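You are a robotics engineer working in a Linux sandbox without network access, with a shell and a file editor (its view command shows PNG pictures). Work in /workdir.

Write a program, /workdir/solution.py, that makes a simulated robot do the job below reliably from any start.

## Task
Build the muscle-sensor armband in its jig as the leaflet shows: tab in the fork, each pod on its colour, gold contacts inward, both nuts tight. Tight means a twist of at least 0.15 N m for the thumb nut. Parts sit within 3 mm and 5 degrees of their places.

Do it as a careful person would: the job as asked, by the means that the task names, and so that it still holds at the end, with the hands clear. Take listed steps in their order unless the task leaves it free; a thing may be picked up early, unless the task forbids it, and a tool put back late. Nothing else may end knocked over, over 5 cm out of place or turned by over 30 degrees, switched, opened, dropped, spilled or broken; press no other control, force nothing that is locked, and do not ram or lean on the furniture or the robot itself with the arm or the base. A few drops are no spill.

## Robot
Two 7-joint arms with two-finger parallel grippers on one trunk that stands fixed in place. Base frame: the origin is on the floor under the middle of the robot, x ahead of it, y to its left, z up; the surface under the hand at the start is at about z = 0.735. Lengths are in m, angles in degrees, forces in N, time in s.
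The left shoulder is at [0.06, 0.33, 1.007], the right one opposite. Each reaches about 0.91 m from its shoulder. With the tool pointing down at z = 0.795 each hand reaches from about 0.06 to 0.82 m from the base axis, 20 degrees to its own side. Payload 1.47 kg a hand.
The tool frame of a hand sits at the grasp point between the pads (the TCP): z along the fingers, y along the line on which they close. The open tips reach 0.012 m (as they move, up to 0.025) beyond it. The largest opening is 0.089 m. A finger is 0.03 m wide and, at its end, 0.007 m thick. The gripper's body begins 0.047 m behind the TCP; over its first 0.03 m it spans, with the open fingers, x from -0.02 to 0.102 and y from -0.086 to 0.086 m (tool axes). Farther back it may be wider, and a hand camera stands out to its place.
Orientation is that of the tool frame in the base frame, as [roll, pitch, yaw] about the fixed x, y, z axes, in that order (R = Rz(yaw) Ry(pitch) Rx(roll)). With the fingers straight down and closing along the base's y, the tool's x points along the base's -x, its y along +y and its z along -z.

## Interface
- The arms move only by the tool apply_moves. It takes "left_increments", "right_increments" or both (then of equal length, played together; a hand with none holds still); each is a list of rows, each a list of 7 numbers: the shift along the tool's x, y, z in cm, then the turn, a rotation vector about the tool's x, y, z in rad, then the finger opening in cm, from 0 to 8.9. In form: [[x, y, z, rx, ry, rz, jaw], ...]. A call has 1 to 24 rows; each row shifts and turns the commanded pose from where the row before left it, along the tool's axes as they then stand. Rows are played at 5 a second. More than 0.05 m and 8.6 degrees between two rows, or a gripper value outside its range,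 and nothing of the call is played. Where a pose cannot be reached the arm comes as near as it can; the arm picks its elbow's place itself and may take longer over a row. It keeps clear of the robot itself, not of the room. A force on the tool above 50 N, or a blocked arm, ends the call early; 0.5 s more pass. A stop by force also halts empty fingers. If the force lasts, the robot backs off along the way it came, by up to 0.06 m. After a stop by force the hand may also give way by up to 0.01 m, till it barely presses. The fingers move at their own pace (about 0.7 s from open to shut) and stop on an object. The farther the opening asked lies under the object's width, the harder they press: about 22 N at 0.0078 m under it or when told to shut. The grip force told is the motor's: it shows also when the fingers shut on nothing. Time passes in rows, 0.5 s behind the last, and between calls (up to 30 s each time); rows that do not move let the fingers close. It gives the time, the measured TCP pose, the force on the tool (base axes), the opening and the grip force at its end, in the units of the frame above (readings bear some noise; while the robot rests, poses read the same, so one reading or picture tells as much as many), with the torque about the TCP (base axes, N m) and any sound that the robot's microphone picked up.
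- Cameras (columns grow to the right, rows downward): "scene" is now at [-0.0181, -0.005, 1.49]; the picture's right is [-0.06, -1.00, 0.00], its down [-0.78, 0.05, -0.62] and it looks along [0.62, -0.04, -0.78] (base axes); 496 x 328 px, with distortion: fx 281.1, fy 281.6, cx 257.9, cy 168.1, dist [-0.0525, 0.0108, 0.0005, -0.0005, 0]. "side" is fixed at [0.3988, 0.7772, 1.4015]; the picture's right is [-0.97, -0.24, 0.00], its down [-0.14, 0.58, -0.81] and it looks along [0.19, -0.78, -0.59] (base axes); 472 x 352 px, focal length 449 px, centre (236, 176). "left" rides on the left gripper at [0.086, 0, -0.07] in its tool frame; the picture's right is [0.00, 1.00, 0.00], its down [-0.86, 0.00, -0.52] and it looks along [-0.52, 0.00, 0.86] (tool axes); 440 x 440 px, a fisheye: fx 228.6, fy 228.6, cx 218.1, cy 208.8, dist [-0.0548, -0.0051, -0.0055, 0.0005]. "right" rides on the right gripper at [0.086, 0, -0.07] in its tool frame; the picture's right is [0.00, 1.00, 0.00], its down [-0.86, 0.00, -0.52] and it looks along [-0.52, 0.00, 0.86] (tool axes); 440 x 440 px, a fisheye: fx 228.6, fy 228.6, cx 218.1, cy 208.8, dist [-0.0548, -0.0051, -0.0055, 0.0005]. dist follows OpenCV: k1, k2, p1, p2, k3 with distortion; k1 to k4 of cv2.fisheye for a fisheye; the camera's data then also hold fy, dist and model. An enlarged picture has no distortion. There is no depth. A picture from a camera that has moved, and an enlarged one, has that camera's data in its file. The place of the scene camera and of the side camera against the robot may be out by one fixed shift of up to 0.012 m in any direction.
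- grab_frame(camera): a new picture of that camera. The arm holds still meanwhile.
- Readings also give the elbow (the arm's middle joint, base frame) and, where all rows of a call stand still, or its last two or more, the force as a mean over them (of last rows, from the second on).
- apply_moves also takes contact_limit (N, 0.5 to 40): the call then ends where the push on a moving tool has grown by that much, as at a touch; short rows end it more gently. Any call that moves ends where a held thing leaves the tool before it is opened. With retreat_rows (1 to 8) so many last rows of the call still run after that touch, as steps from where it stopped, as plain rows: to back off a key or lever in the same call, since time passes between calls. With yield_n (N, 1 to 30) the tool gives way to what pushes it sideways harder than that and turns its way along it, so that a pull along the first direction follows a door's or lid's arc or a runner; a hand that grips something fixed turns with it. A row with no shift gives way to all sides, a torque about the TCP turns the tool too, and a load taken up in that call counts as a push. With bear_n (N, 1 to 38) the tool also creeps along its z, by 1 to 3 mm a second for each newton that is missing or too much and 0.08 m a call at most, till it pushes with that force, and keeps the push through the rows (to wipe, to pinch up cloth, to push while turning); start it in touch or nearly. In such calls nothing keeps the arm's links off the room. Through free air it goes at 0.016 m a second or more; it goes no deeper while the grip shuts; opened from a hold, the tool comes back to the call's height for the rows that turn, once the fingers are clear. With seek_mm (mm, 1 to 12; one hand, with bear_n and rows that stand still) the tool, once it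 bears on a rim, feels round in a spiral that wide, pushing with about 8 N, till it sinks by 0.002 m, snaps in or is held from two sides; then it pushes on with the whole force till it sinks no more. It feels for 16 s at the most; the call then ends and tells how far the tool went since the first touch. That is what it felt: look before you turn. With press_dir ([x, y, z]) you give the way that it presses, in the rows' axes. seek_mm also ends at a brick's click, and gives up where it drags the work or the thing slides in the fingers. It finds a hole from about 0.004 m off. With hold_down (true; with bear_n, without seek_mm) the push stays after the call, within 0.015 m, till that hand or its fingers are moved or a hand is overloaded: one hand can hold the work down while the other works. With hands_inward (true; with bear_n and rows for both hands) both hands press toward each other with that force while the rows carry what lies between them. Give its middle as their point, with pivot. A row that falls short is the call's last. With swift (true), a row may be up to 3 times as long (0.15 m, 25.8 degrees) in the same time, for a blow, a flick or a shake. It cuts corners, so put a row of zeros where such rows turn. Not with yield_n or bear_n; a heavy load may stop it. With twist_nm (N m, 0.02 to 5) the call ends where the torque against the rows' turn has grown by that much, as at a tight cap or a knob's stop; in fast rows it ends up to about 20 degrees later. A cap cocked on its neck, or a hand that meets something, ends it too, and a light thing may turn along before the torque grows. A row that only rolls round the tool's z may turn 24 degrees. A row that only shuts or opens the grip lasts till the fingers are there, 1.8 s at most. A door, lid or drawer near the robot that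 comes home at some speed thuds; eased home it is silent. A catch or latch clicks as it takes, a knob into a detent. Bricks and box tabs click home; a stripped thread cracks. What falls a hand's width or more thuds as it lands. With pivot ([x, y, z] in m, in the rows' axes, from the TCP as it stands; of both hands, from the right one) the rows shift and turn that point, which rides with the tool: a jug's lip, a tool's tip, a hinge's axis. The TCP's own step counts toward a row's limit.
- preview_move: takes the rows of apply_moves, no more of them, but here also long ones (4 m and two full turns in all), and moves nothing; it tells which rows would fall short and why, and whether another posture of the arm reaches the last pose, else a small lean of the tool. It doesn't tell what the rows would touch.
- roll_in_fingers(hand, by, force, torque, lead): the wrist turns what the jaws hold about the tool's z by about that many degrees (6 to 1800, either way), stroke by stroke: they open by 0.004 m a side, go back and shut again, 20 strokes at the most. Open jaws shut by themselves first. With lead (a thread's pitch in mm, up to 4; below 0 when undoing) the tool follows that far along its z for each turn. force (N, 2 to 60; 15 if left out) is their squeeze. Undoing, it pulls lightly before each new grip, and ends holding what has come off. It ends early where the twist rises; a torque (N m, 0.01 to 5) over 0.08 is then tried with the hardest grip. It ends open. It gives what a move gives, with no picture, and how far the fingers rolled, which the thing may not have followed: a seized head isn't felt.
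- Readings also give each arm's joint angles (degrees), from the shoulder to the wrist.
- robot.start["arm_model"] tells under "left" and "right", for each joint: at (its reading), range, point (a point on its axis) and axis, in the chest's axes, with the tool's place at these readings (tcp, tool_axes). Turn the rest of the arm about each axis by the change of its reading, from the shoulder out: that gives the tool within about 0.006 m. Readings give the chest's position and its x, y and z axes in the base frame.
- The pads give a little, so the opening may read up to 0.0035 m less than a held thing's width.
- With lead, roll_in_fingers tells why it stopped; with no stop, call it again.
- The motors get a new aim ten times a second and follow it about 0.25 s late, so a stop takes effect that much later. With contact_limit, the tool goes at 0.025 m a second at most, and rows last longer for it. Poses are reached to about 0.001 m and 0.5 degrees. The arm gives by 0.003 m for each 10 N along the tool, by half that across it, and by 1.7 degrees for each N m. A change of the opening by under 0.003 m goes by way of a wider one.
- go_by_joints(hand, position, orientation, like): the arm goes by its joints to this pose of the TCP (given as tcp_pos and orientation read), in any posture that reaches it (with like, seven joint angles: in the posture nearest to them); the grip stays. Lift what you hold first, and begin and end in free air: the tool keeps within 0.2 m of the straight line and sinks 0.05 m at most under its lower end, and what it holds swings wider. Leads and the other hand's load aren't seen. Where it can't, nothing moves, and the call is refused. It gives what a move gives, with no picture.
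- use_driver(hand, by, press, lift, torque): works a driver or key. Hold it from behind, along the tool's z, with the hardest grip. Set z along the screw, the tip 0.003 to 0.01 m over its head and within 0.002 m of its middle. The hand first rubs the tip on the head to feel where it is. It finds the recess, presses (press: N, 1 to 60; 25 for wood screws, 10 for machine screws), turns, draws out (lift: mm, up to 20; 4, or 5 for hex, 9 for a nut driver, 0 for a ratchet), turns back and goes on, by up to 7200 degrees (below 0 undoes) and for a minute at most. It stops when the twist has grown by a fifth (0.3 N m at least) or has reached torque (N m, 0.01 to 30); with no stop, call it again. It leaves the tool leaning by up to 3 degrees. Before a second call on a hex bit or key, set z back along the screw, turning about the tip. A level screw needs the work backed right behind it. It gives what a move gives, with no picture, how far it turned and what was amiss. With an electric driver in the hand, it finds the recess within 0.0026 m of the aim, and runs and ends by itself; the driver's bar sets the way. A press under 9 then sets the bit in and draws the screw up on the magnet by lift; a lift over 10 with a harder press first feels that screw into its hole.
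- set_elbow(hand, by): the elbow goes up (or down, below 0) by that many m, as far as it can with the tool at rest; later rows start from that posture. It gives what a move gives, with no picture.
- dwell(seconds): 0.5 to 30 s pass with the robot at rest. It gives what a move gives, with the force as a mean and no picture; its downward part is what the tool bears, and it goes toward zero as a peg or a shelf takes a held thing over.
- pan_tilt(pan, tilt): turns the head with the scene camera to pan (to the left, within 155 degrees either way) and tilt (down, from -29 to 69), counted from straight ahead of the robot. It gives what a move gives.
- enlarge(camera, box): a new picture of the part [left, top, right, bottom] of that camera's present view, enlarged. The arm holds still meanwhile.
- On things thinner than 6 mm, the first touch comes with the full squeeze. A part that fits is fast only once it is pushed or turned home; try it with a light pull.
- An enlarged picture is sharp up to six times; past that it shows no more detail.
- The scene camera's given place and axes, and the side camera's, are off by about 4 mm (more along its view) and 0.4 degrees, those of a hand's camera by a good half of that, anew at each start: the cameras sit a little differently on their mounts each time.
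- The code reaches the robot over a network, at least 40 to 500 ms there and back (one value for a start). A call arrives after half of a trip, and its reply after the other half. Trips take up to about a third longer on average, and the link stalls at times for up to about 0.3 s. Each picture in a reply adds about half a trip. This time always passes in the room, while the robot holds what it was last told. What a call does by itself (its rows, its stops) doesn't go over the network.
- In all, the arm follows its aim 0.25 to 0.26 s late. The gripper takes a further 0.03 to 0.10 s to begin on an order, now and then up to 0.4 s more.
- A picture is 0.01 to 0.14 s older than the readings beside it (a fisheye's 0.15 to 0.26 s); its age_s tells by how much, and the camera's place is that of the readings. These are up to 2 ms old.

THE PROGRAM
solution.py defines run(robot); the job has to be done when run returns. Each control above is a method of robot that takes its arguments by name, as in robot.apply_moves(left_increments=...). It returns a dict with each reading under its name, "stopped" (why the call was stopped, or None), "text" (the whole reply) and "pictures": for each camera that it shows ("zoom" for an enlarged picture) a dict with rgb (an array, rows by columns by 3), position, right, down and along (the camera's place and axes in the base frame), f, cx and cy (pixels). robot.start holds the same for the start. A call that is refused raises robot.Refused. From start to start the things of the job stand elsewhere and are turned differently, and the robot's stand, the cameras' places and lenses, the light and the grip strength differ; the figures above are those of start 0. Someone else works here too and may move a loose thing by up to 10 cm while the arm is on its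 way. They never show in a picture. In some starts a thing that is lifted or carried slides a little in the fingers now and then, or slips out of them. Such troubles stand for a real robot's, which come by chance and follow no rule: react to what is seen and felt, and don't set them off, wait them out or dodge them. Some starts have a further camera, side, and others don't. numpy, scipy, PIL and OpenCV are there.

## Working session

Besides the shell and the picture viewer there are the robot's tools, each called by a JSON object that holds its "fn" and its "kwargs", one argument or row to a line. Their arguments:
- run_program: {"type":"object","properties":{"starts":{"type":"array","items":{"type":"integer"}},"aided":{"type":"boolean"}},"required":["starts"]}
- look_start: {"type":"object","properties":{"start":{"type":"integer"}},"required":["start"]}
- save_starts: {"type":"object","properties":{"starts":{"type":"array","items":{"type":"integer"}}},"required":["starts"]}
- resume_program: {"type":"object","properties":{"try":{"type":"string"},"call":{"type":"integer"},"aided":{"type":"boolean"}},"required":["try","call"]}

Start 0 reads:
time_s: 0.0
left_tcp_pos: [0.4397, 0.1443, 1.0033]
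left_orientation: [180.0, 0.0, -180.0]
left_force: [-0.5, -0.6, 0.3]
left_torque: [-0.02, -0.01, -0.03]
left_finger_gap: 0.0887
left_grasp_force: 0.1
left_joint angles: [39.9, -10.4, -12.9, 121.8, -2.5, 68.4, -151.8]
left_elbow: [0.0654, 0.342, 1.3006]
right_tcp_pos: [0.577, -0.2466, 0.9863]
right_orientation: [-180.0, 0.0, -180.0]
right_force: [0.0, 0.3, -0.9]
right_torque: [0.04, -0.02, -0.02]
right_finger_gap: 0.0887
right_grasp_force: 0.0
right_joint angles: [-56.9, 39.3, 86.5, 99.6, -39.9, 80.4, -143.5]
right_elbow: [0.2051, -0.4593, 1.2312]
chest position: [-0.0001, 0.0001, 1.0071]
chest axes: [[1.0, 0.0004, 0.0], [-0.0004, 1.0, 0.0], [0.0, 0.0, 1.0]]
head pan, tilt: [-3.4, 51.4]
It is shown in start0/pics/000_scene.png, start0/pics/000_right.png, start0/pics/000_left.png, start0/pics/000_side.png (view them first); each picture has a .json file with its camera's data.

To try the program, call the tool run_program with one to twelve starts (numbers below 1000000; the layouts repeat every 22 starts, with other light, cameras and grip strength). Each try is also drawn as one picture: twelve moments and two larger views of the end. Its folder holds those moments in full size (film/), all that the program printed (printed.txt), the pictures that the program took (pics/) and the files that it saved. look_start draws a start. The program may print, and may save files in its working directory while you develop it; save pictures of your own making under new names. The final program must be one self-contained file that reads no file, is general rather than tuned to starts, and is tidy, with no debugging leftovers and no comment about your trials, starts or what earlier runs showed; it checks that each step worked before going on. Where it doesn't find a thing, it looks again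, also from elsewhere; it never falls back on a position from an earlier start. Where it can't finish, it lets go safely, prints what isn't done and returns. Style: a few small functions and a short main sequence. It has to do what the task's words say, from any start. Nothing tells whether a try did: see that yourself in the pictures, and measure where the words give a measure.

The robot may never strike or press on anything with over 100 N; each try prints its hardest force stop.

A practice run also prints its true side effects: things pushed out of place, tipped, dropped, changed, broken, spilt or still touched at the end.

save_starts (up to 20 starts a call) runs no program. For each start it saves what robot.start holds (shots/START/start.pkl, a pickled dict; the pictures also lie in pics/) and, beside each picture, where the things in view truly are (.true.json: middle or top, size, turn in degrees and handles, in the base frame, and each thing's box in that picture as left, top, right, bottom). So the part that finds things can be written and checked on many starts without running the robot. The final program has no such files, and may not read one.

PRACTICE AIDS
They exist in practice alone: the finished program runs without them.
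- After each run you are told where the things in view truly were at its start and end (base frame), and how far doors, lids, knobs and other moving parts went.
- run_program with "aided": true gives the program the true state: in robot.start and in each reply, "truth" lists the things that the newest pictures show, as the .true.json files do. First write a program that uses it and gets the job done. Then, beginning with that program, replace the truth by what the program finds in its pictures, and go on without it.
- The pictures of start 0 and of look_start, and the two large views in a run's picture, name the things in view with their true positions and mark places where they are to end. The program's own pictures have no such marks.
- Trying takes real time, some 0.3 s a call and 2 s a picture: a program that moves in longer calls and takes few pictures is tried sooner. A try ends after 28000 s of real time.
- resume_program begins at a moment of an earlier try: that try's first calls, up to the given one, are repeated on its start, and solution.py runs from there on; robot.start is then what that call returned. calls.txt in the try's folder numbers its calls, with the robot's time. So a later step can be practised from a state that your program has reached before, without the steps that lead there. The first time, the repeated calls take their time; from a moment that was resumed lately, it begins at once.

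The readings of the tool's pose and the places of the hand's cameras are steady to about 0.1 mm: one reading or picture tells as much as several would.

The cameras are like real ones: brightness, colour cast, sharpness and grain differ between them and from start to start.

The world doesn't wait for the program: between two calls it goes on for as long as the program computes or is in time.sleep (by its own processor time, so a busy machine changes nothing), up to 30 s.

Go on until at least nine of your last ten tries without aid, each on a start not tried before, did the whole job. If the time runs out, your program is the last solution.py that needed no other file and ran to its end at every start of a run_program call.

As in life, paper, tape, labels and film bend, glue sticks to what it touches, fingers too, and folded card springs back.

```bash
cd /workdir; ls -laR . | head -50; for f in start0/pics/*.json; do echo $f; cat $f; echo; done; nproc; free -g; python3 -c "import cv2, scipy, numpy; print(cv2.__version__, scipy.__version__, numpy.__version__)"
```

```text
.:
total 16
drwxr-xr-x  4 agent agent 4096 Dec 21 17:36 .
drwxr-xr-x 22 root  root  4096 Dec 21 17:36 ..
drwxr-xr-x  2 agent agent 4096 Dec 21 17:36 pics
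drwxr-xr-x  3 agent agent 4096 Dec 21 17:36 start0

./pics:
total 8
drwxr-xr-x 2 agent agent 4096 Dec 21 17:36 .
drwxr-xr-x 4 agent agent 4096 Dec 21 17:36 ..

./start0:
total 12
drwxr-xr-x 3 agent agent 4096 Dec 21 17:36 .
drwxr-xr-x 4 agent agent 4096 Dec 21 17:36 ..
drwxr-xr-x 2 agent agent 4096 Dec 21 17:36 pics

./start0/pics:
total 928
drwxr-xr-x 2 agent agent   4096 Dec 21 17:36 .
drwxr-xr-x 3 agent agent   4096 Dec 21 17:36 ..
-rw-r--r-- 1 agent agent    274 Jan  1  1970 000_left.json
-rw-r--r-- 1 agent agent 230930 Jan  1  1970 000_left.png
-rw-r--r-- 1 agent agent    275 Jan  1  1970 000_right.json
-rw-r--r-- 1 agent agent 236760 Jan  1  1970 000_right.png
-rw-r--r-- 1 agent agent    275 Jan  1  1970 000_scene.json
-rw-r--r-- 1 agent agent 224211 Jan  1  1970 000_scene.png
-rw-r--r-- 1 agent agent    196 Jan  1  1970 000_side.json
-rw-r--r-- 1 agent agent 226683 Jan  1  1970 000_side.png
start0/pics/000_left.json
{"position": [0.3542, 0.1435, 1.0738], "right": [-0.0002, 1.0, 0.0007], "down": [0.8562, -0.0002, 0.5165], "along": [0.5165, 0.0008, -0.8562], "f": 228.6, "cx": 218.1, "cy": 208.8, "fy": 228.6, "dist": [-0.0548, -0.0051, -0.0055, 0.0005], "model": "fisheye", "age_s": 0.193}
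start0/pics/000_right.json
{"position": [0.4916, -0.2469, 1.0567], "right": [-0.0004, 1.0, 0.0007], "down": [0.8562, -0.0001, 0.5168], "along": [0.5168, 0.0008, -0.8562], "f": 228.6, "cx": 218.1, "cy": 208.8, "fy": 228.6, "dist": [-0.0548, -0.0051, -0.0055, 0.0005], "model": "fisheye", "age_s": 0.227}
start0/pics/000_scene.json
{"position": [-0.0181, -0.005, 1.49], "right": [-0.0589, -0.9983, 0.0], "down": [-0.7797, 0.046, -0.6245], "along": [0.6234, -0.0368, -0.781], "f": 281.1, "cx": 257.9, "cy": 168.1, "fy": 281.6, "dist": [-0.0525, 0.0108, 0.0005, -0.0005, 0], "model": "radial", "age_s": 0.027}
start0/pics/000_side.json
{"position": [0.3988, 0.7772, 1.4015], "right": [-0.971, -0.2391, 0.0], "down": [-0.1417, 0.5756, -0.8053], "along": [0.1926, -0.782, -0.5928], "f": 449.0, "cx": 236.0, "cy": 176.0, "age_s": 0.02}
2
               total        used        free      shared  buff/cache   available
Mem:               3           0           3           0           0           3
Swap:              0           0           0
4.12.0 1.16.1 2.3.5
```

View /workdir/start0/pics/000_scene.png

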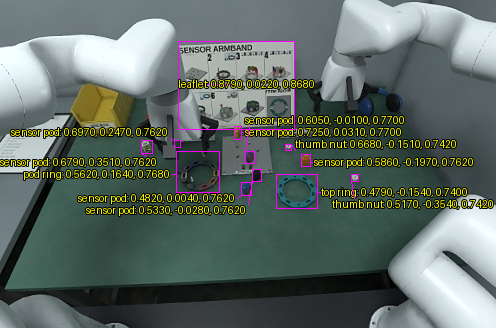

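View /workdir/start0/pics/000_right.png

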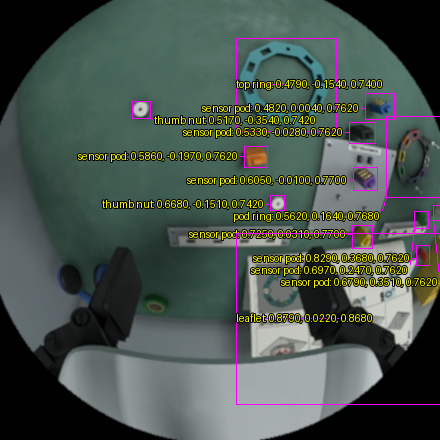

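View /workdir/start0/pics/000_left.png

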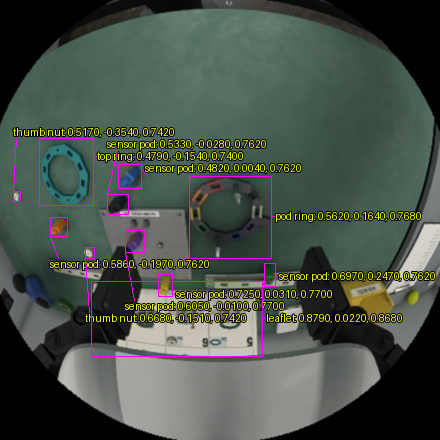

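View /workdir/start0/pics/000_side.png

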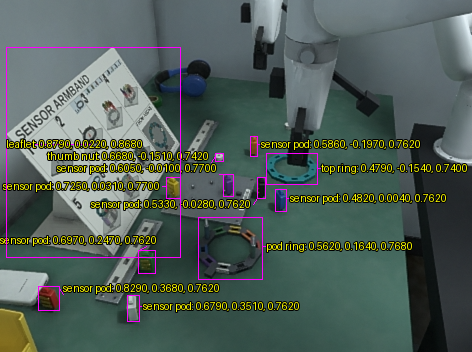

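{"fn": "save_starts", "kwargs": {
  "starts": [0,1,2,3,4,5,6,7,8,9,10]
}}

```text
shots/0: start.pkl, pics/000_scene.true.json, pics/000_right.true.json, pics/000_left.true.json, pics/000_side.true.json
shots/1: start.pkl, pics/000_scene.true.json, pics/000_right.true.json, pics/000_left.true.json, pics/000_side.true.json
shots/2: start.pkl, pics/000_scene.true.json, pics/000_right.true.json, pics/000_left.true.json, pics/000_side.true.json
shots/3: start.pkl, pics/000_scene.true.json, pics/000_right.true.json, pics/000_left.true.json, pics/000_side.true.json
shots/4: start.pkl, pics/000_scene.true.json, pics/000_right.true.json, pics/000_left.true.json, pics/000_side.true.json
shots/5: start.pkl, pics/000_scene.true.json, pics/000_right.true.json, pics/000_left.true.json, pics/000_side.true.json
shots/6: start.pkl, pics/000_scene.true.json, pics/000_right.true.json, pics/000_left.true.json, pics/000_side.true.json
shots/7: start.pkl, pics/000_scene.true.json, pics/000_right.true.json, pics/000_left.true.json, pics/000_side.true.json
shots/8: start.pkl, pics/000_scene.true.json, pics/000_right.true.json, pics/000_left.true.json, pics/000_side.true.json
shots/9: start.pkl, pics/000_scene.true.json, pics/000_right.true.json, pics/000_left.true.json, pics/000_side.true.json
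shots/10: start.pkl, pics/000_scene.true.json, pics/000_right.true.json, pics/000_left.true.json, pics/000_side.true.json
```

```bash
cd /workdir; cat > solution.py <<'EOF'
import numpy as np
from PIL import Image
def run(robot):
    print(robot.start.keys())
    print(robot.start['text'])
    for k,v in robot.start.items():
        if k not in ('pictures','text'): print(k, v)
    for box in ([170,35,300,135],[176,50,236,95],[236,50,296,95],[176,90,236,135],[236,90,296,135],[215,120,285,190],[170,145,230,200],[270,165,325,215]):
        r = robot.enlarge(camera='scene', box=box)
        print(r['text'])
        print({k:(v if k!='rgb' else v.shape) for k,v in r['pictures']['zoom'].items()})
    for box in ([0,40,190,260],[160,160,260,230],[190,210,270,285],[255,140,325,195]):
        r = robot.enlarge(camera='side', box=box)
        print(r['text'])
EOF
```

```text
(no output)
```

{"fn": "run_program", "kwargs": {
  "starts": [0],
  "aided": true
}}

```text
start 0: the program ran to its end; ended at 6 s after 12 calls; force stops 0; side effects: none; picture: runs/002_start0/film.png
truly, at the start (base frame, m): pod ring middle [0.562, 0.164, 0.768], turned 164.0 degrees; top ring middle [0.479, -0.154, 0.74], turned -2.0 degrees; sensor pod middle [0.829, 0.368, 0.762], turned 0.0 degrees; sensor pod middle [0.586, -0.197, 0.762], turned -79.0 degrees; sensor pod middle [0.725, 0.031, 0.77], turned -23.0 degrees; sensor pod middle [0.697, 0.247, 0.762], turned 6.0 degrees; sensor pod middle [0.482, 0.004, 0.762], turned 127.0 degrees; sensor pod middle [0.605, -0.01, 0.77], turned 122.0 degrees; sensor pod middle [0.679, 0.351, 0.762], turned 114.0 degrees; sensor pod middle [0.533, -0.028, 0.762], turned -73.0 degrees; thumb nut middle [0.668, -0.151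, 0.742], turned -87.0 degrees; thumb nut middle [0.517, -0.354, 0.742], turned 28.0 degrees; leaflet middle [0.879, 0.022, 0.868], turned -88.0 degrees
truly, at the end (base frame, m): pod ring middle [0.562, 0.164, 0.768], turned 164.0 degrees; top ring middle [0.479, -0.154, 0.74], turned -2.0 degrees; sensor pod middle [0.829, 0.368, 0.762], turned 0.0 degrees; sensor pod middle [0.586, -0.197, 0.762], turned -79.0 degrees; sensor pod middle [0.725, 0.031, 0.77], turned -23.0 degrees; sensor pod middle [0.697, 0.247, 0.762], turned 6.0 degrees; sensor pod middle [0.482, 0.004, 0.762], turned 127.0 degrees; sensor pod middle [0.605, -0.01, 0.77], turned 122.0 degrees; sensor pod middle [0.679, 0.351, 0.762], turned 114.0 degrees; sensor pod middle [0.533, -0.028, 0.762], turned -73.0 degrees; thumb nut middle [0.668, -0.151, 0.742], turned -87.0 degrees; thumb nut middle [0.517, -0.354, 0.742], turned 28.0 degrees; leaflet middle [0.879, 0.022, 0.868], turned -88.0 degrees
 0.    ]), 'down': array([-0.7796,  0.0464, -0.6245]), 'along': array([ 0.6234, -0.0371, -0.781 ]), 'f': 893.2, 'cx': 322.1, 'cy': 429.4, 'age_s': 0.036, 'rgb': (324, 496, 3)}
7.00 times; it has an f, cx and cy of its own
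{'position': array([-0.0181, -0.005 ,  1.49  ]), 'right': array([-0.0593, -0.9982,  0.    ]), 'down': array([-0.7796,  0.0463, -0.6245]), 'along': array([ 0.6234, -0.037 , -0.781 ]), 'f': 1967.7, 'cx': 615.2, 'cy': 836.9, 'age_s': 0.048, 'rgb': (324, 496, 3)}
7.05 times; it has an f, cx and cy of its own
{'position': array([-0.0181, -0.005 ,  1.49  ]), 'right': array([-0.0593, -0.9982,  0.    ]), 'down': array([-0.7796,  0.0463, -0.6245]), 'along': array([ 0.6234, -0.037 , -0.781 ]), 'f': 1982.6, 'cx': 189.9, 'cy': 840.8, 'age_s': 0.041, 'rgb': (324, 496, 3)}
7.12 times; it has an f, cx and cy of its own
{'position': array([-0.0181, -0.005 ,  1.49  ]), 'right': array([-0.0593, -0.9982,  0.    ]), 'down': array([-0.7796,  0.0463, -0.6245]), 'along': array([ 0.6234, -0.037 , -0.781 ]), 'f': 2001.6, 'cx': 620.0, 'cy': 559.8, 'age_s': 0.033, 'rgb': (324, 496, 3)}
7.16 times; it has an f, cx and cy of its own
{'position': array([-0.0181, -0.005 ,  1.49  ]), 'right': array([-0.0593, -0.9982,  0.    ]), 'down': array([-0.7796,  0.0463, -0.6245]), 'along': array([ 0.6234, -0.037 , -0.781 ]), 'f': 2013.2, 'cx': 189.2, 'cy': 561.2, 'age_s': 0.049, 'rgb': (324, 496, 3)}
4.63 times; it has an f, cx and cy of its own
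{'position': array([-0.0181, -0.005 ,  1.49  ]), 'right': array([-0.0593, -0.9982,  0.    ]), 'down': array([-0.7796,  0.0463, -0.6245]), 'along': array([ 0.6234, -0.037 , -0.781 ]), 'f': 1302.0, 'cx': 284.6, 'cy': 222.9, 'age_s': 0.031, 'rgb': (324, 496, 3)}
5.88 times; it has an f, cx and cy of its own
{'position': array([-0.0181, -0.005 ,  1.49  ]), 'right': array([-0.0593, -0.9982,  0.    ]), 'down': array([-0.7796,  0.0463, -0.6245]), 'along': array([ 0.6234, -0.037 , -0.781 ]), 'f': 1653.7, 'cx': 590.2, 'cy': 136.2, 'age_s': 0.036, 'rgb': (324, 496, 3)}
6.47 times; it has an f, cx and cy of its own
{'position': array([-0.0181, -0.005 ,  1.49  ]), 'right': array([-0.0593, -0.9982,  0.    ]), 'down': array([-0.7796,  0.0463, -0.6245]), 'along': array([ 0.6234, -0.037 , -0.781 ]), 'f': 1817.4, 'cx': -9.2, 'cy': 20.2, 'age_s': 0.019, 'rgb': (324, 496, 3)}
1.60 times; it has an f, cx and cy of its own
4.72 times; it has an f, cx and cy of its own
4.69 times; it has an f, cx and cy of its own
6.40 times; it has an f, cx and cy of its own
```

```bash
cd /workdir; ls -R runs | head -80; head -c 7000 runs/002_start0/printed.txt; echo; cat shots/0/pics/000_scene.true.json
```

```text
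runs:
002_start0

runs/002_start0:
calls.txt
film
film.png
pics
printed.txt
solution.py

runs/002_start0/film:
00_0s.png
01_0s.png
02_0s.png
03_6s.png
04_6s.png
05_6s.png
06_6s.png
07_6s.png
08_6s.png
09_6s.png
10_6s.png
11_6s.png

runs/002_start0/pics:
000_left.json
000_left.png
000_right.json
000_right.png
000_scene.json
000_scene.png
000_side.json
000_side.png
001_zoom.json
001_zoom.png
002_zoom.json
002_zoom.png
003_zoom.json
003_zoom.png
004_zoom.json
004_zoom.png
005_zoom.json
005_zoom.png
006_zoom.json
006_zoom.png
007_zoom.json
007_zoom.png
008_zoom.json
008_zoom.png
009_zoom.json
009_zoom.png
010_zoom.json
010_zoom.png
011_zoom.json
011_zoom.png
012_zoom.json
012_zoom.png
dict_keys(['stopped', 'text', 'time_s', 'left_tcp_pos', 'left_orientation', 'left_force', 'left_torque', 'left_finger_gap', 'left_grasp_force', 'left_joint angles', 'left_elbow', 'right_tcp_pos', 'right_orientation', 'right_force', 'right_torque', 'right_finger_gap', 'right_grasp_force', 'right_joint angles', 'right_elbow', 'chest position', 'chest axes', 'head pan, tilt', 'truth', 'pictures', 'arm_model'])
time_s: 0.0
left_tcp_pos: [0.4397, 0.1443, 1.0033]
left_orientation: [180.0, 0.0, -180.0]
left_force: [-0.5, -0.6, 0.3]
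left_torque: [-0.02, -0.01, -0.03]
left_finger_gap: 0.0887
left_grasp_force: 0.1
left_joint angles: [39.9, -10.4, -12.9, 121.8, -2.5, 68.4, -151.8]
left_elbow: [0.0654, 0.342, 1.3006]
right_tcp_pos: [0.577, -0.2466, 0.9863]
right_orientation: [-180.0, 0.0, -180.0]
right_force: [0.0, 0.3, -0.9]
right_torque: [0.04, -0.02, -0.02]
right_finger_gap: 0.0887
right_grasp_force: 0.0
right_joint angles: [-56.9, 39.3, 86.5, 99.6, -39.9, 80.4, -143.5]
right_elbow: [0.2051, -0.4593, 1.2312]
chest position: [-0.0001, 0.0001, 1.0071]
chest axes: [[1.0, 0.0004, 0.0], [-0.0004, 1.0, 0.0], [0.0, 0.0, 1.0]]
head pan, tilt: [-3.4, 51.4]
stopped None
time_s 0.0
left_tcp_pos [0.4397, 0.1443, 1.0033]
left_orientation [180.0, 0.0, -180.0]
left_force [-0.5, -0.6, 0.3]
left_torque [-0.02, -0.01, -0.03]
left_finger_gap 0.0887
left_grasp_force 0.1
left_joint angles [39.9, -10.4, -12.9, 121.8, -2.5, 68.4, -151.8]
left_elbow [0.0654, 0.342, 1.3006]
right_tcp_pos [0.577, -0.2466, 0.9863]
right_orientation [-180.0, 0.0, -180.0]
right_force [0.0, 0.3, -0.9]
right_torque [0.04, -0.02, -0.02]
right_finger_gap 0.0887
right_grasp_force 0.0
right_joint angles [-56.9, 39.3, 86.5, 99.6, -39.9, 80.4, -143.5]
right_elbow [0.2051, -0.4593, 1.2312]
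chest position [-0.0001, 0.0001, 1.0071]
chest axes [[1.0, 0.0004, 0.0], [-0.0004, 1.0, 0.0], [0.0, 0.0, 1.0]]
head pan, tilt [-3.4, 51.4]
truth [{'name': 'pod ring', 'centre': [0.562, 0.164, 0.768], 'size': [0.124, 0.146, 0.065], 'yaw': 164.0, 'tilt': 0, 'foot_top_z': [0.735, 0.8]}, {'name': 'top ring', 'centre': [0.479, -0.154, 0.74], 'size': [0.124, 0.13, 0.01], 'yaw': -2.0, 'tilt': 0, 'foot_top_z': [0.735, 0.745]}, {'name': 'sensor pod', 'centre': [0.829, 0.368, 0.762], 'size': [0.026, 0.017, 0.054], 'yaw': 0.0, 'tilt': 0, 'foot_top_z': [0.735, 0.789]}, {'name': 'sensor pod', 'centre': [0.586, -0.197, 0.762], 'size': [0.026, 0.017, 0.054], 'yaw': -79.0, 'tilt': 0, 'foot_top_z': [0.735, 0.789]}, {'name': 'sensor pod', 'centre': [0.725, 0.031, 0.77], 'size': [0.026, 0.017, 0.054], 'yaw': -23.0, 'tilt': 0, 'foot_top_z': [0.743, 0.797]}, {'name': 'sensor pod', 'centre': [0.697, 0.247, 0.762], 'size': [0.026, 0.017, 0.054], 'yaw': 6.0, 'tilt': 0, 'foot_top_z': [0.735, 0.789]}, {'name': 'sensor pod', 'centre': [0.482, 0.004, 0.762], 'size': [0.026, 0.017, 0.054], 'yaw': 127.0, 'tilt': 0, 'foot_top_z': [0.735, 0.789]}, {'name': 'sensor pod', 'centre': [0.605, -0.01, 0.77], 'size': [0.026, 0.017, 0.054], 'yaw': 122.0, 'tilt': 0, 'foot_top_z': [0.743, 0.797]}, {'name': 'sensor pod', 'centre': [0.679, 0.351, 0.762], 'size': [0.026, 0.017, 0.054], 'yaw': 114.0, 'tilt': 0, 'foot_top_z': [0.735, 0.789]}, {'name': 'sensor pod', 'centre': [0.533, -0.028, 0.762], 'size': [0.026, 0.017, 0.054], 'yaw': -73.0, 'tilt': 0, 'foot_top_z': [0.735, 0.789]}, {'name': 'thumb nut', 'centre': [0.668, -0.151, 0.742], 'size': [0.022, 0.021, 0.014], 'yaw': -87.0, 'tilt': 0, 'foot_top_z': [0.735, 0.749]}, {'name': 'thumb nut', 'centre': [0.517, -0.354, 0.742], 'size': [0.022, 0.021, 0.014], 'yaw': 28.0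, 'tilt': 0, 'foot_top_z': [0.735, 0.749]}, {'name': 'leaflet', 'centre': [0.879, 0.022, 0.868], 'size': [0.42, 0.193, 0.265], 'yaw': -88.0, 'tilt': 0, 'foot_top_z': [0.735, 1.0]}]
arm_model {'left': {'at': [39.91, -10.43, -12.86, 121.83, -2.48, 68.36, -151.81], 'range': [[-175.0, 175.0], [-116.0, 118.0], [-175.0, 175.0], [-3.0, 181.0], [-175.0, 175.0], [-95.0, 178.0], [-175.0, 175.0]], 'point': [[0.06, 0.33, 0.0], [0.06, 0.33, 0.0], [0.0193, 0.364, 0.2882], [0.0654, 0.3407, 0.2974], [0.3728, 0.1799, 0.2431], [0.3728, 0.1799, 0.2431], [0.4398, 0.144, 0.1461]], 'axis': [[0.0, 0.0, -1.0], [0.6415, 0.7671, 0.0], [0.1389, -0.1161, -0.9835], [0.4576, 0.8883, -0.0403], [-0.8194, 0.4389, 0.3687], [0.4721, 0.8815, 0.0], [0.0, 0.0, 1.0]], 'slides': [False, False, False, False, False, False, False], 'tcp': [0.4398, 0.144, -0.0037], 'tool_axes': [[-1.0, -0.0003, 0.0], [-0.0003, 1.0, 0.0], [0.0, 0.0, -1.0]]}, 'right': {'at': [-56.91, 39.29, 86.5, 99.59, -39.88, 80.38, -143.5], 'range': [[-175.0, 175.0], [-116.0, 118.0], [-175.0, 175.0], [-3.0, 181.0], [-175.0, 175.0], [-95.0, 178.0], [-175.0, 175.0]], 'point': [[0.06, -0.33, 0.0], [0.06, -0.33, 0.0], [0.1613, -0.4854, 0.2268], [0.2066, -0.4589, 0.2247], [0.5155, -0.2919, 0.2262], [0.5155, -0.2919, 0.2262], [0.5766, -0.2467, 0.1292]], 'axis': [[0.0, 0.0, 1.0], [0.8378, 0.546, 0.0], [0.3458, -0.5305, 0.774], [-0.3707, 0.6805, 0.6321], [0.7923, 0.5868, -0.1671], [-0.5952, 0.8036, -0.0001], [0.0001, -0.0001, -1.0]], 'slides': [False, False, False, False, False, False, False], 'tcp': [0.5766, -0.2467, -0.0206], 'tool_axes': [[-1.0, -0.0004, -0.0001], [-0.0004, 1.0, -0.0001], [0.0001, -0.0001, -1.0]]}}
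3.18 times; it has an f, cx and cy of its own
{'position': array([-0.0181, -0.005 ,  1.49  ]), 'right': array([-0.0593, -0.9982,  0.    ]), 'down': array([-0.7796,  0.0464, -0.6245]), 'along': array([ 0.6234, -0.0371, -0.781 ]), 'f': 893.2, 'cx': 322.1, 'cy': 429.4, 'age_s': 0.036, 'rgb': (324, 496, 3)}
7.00 times; it has an f, cx and cy of its own
{'position': array([-0.0181, -0.005 ,  1.49  ]), 'right': array([-0.0593, -0.9982,  0.    ]), 'down': array([-0.7796,  0.0463, -0.6245]), 'along': array([ 0.6234, -0.037 , -0.781 ]), 'f': 1967.7, 'cx': 615.2, 'cy': 836.9, 'age_s': 0.048, 'rgb': (324, 496, 3)}
7.05 times; it has an f, cx and cy of its own
{'position': array([-0.0181, -0.005 ,  1.49  ]), 'right': array([-0.0593, -0.9982,  0.    ]), 'down': array([-0.7796,  0.0463, -0.6245]), 'along': array([ 0.6234, -0.037 , -0.781 ]), 'f': 1982.6, 'cx': 189.9, 'cy': 840.8, 'age_s': 0.041, 'rgb': (324, 496, 3)}
7.12 times; it has an f, cx and cy of its own
{'position': array([-0.0181, -0.005 ,  1.49  ]), 'right': array([-0.0593, -0.9982,  0.    ]), 'down': array([-0.7796,  0.0463, -0.6245]), 'along': array([ 0.6234, -0.037 , -0.781 ]), 'f': 2001.6, 'cx': 620.0, 'cy': 559.8, 'age_s': 0.033, 'rgb': (324, 496, 3)}
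7.16 times; it has an f, cx and cy of its own
{'position': array([-0.0181, -0.005 ,  1.49  ]), 'right': array([-0.0593, -0.9982,  0.    ]), 'down': array([-0.7796,  0.0463, -0.6245]), 'along': array([ 0.6234, -0.037 , -0.781 ]), 'f': 2013.2, 'cx': 189.2, 'cy': 561.2, 'age_s': 0.049, 'rgb': (324, 496, 3)}
4.63 times; it has an f, cx and cy of its own
{'position': array([-0.0181, -0.005 ,  1.49  ]), 'right': array([-0.0593, -0.9982,  0.    ]), 'down': array([-0.7796,  0.0463, -0.6245]), 'along': array([ 0.6234, -0.037 , -0.781 ]), 'f': 1302.0, 'cx':
{"time_s": 0.0, "things": [{"name": "pod ring", "centre": [0.562, 0.164, 0.768], "size": [0.124, 0.146, 0.065], "yaw": 164.0, "tilt": 0, "foot_top_z": [0.735, 0.8], "box": [176, 151, 219, 192]}, {"name": "top ring", "centre": [0.479, -0.154, 0.74], "size": [0.124, 0.13, 0.01], "yaw": -2.0, "tilt": 0, "foot_top_z": [0.735, 0.745], "box": [276, 174, 317, 208]}, {"name": "sensor pod", "centre": [0.829, 0.368, 0.762], "size": [0.026, 0.017, 0.054], "yaw": 0.0, "tilt": 0, "foot_top_z": [0.735, 0.789]}, {"name": "sensor pod", "centre": [0.586, -0.197, 0.762], "size": [0.026, 0.017, 0.054], "yaw": -79.0, "tilt": 0, "foot_top_z": [0.735, 0.789], "box": [301, 154, 310, 166]}, {"name": "sensor pod", "centre": [0.725, 0.031, 0.77], "size": [0.026, 0.017, 0.054], "yaw": -23.0, "tilt": 0, "foot_top_z": [0.743, 0.797], "box": [234, 126, 241, 139]}, {"name": "sensor pod", "centre": [0.697, 0.247, 0.762], "size": [0.026, 0.017, 0.054], "yaw": 6.0, "tilt": 0, "foot_top_z": [0.735, 0.789], "box": [174, 140, 180, 147]}, {"name": "sensor pod", "centre": [0.482, 0.004, 0.762], "size": [0.026, 0.017, 0.054], "yaw": 127.0, "tilt": 0, "foot_top_z": [0.735, 0.789], "box": [241, 182, 251, 195]}, {"name": "sensor pod", "centre": [0.605, -0.01, 0.77], "size":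 [0.026, 0.017, 0.054], "yaw": 122.0, "tilt": 0, "foot_top_z": [0.743, 0.797], "box": [245, 151, 254, 163]}, {"name": "sensor pod", "centre": [0.679, 0.351, 0.762], "size": [0.026, 0.017, 0.054], "yaw": 114.0, "tilt": 0, "foot_top_z": [0.735, 0.789], "box": [141, 140, 152, 153]}, {"name": "sensor pod", "centre": [0.533, -0.028, 0.762], "size": [0.026, 0.017, 0.054], "yaw": -73.0, "tilt": 0, "foot_top_z": [0.735, 0.789], "box": [252, 169, 261, 181]}, {"name": "thumb nut", "centre": [0.668, -0.151, 0.742], "size": [0.022, 0.021, 0.014], "yaw": -87.0, "tilt": 0, "foot_top_z": [0.735, 0.749], "box": [285, 144, 291, 150]}, {"name": "thumb nut", "centre": [0.517, -0.354, 0.742], "size": [0.022, 0.021, 0.014], "yaw": 28.0, "tilt": 0, "foot_top_z": [0.735, 0.749], "box": [351, 174, 358, 181]}, {"name": "leaflet", "centre": [0.879, 0.022, 0.868], "size": [0.42, 0.193, 0.265], "yaw": -88.0, "tilt": 0, "foot_top_z": [0.735, 1.0], "box": [178, 41, 294, 129]}]}
```

```bash
cd /workdir; mkdir -p tools v; cat > tools/mont.py <<'EOF'
import sys
from PIL import Image, ImageDraw
def mont(files, out, cols=3, scale=1.0, label=True):
    ims=[Image.open(f).convert('RGB') if isinstance(f,str) else Image.fromarray(f) for f in files]
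    ims=[i.resize((int(i.width*scale),int(i.height*scale)),Image.LANCZOS) for i in ims]
    w=max(i.width for i in ims); h=max(i.height for i in ims)
    rows=(len(ims)+cols-1)//cols
    M=Image.new('RGB',(w*cols,h*rows))
    for k,i in enumerate(ims):
        M.paste(i,((k%cols)*w,(k//cols)*h))
        if label:
            t=files[k] if isinstance(files[k],str) else str(k)
            ImageDraw.Draw(M).text(((k%cols)*w+2,(k//cols)*h+2),t[-34:],fill=(255,255,0))
    M.save(out)
if __name__=='__main__':
    mont(sys.argv[4:],sys.argv[1],int(sys.argv[2]),float(sys.argv[3]))
EOF
P=runs/002_start0/pics; python3 tools/mont.py v/a.png 2 1.6 $P/002_zoom.png $P/003_zoom.png $P/004_zoom.png $P/005_zoom.png;  python3 tools/mont.py v/b.png 3 1.2 $P/001_zoom.png $P/006_zoom.png $P/007_zoom.png $P/008_zoom.png $P/009_zoom.png $P/010_zoom.png $P/011_zoom.png $P/012_zoom.png
```

```text
(no output)
```

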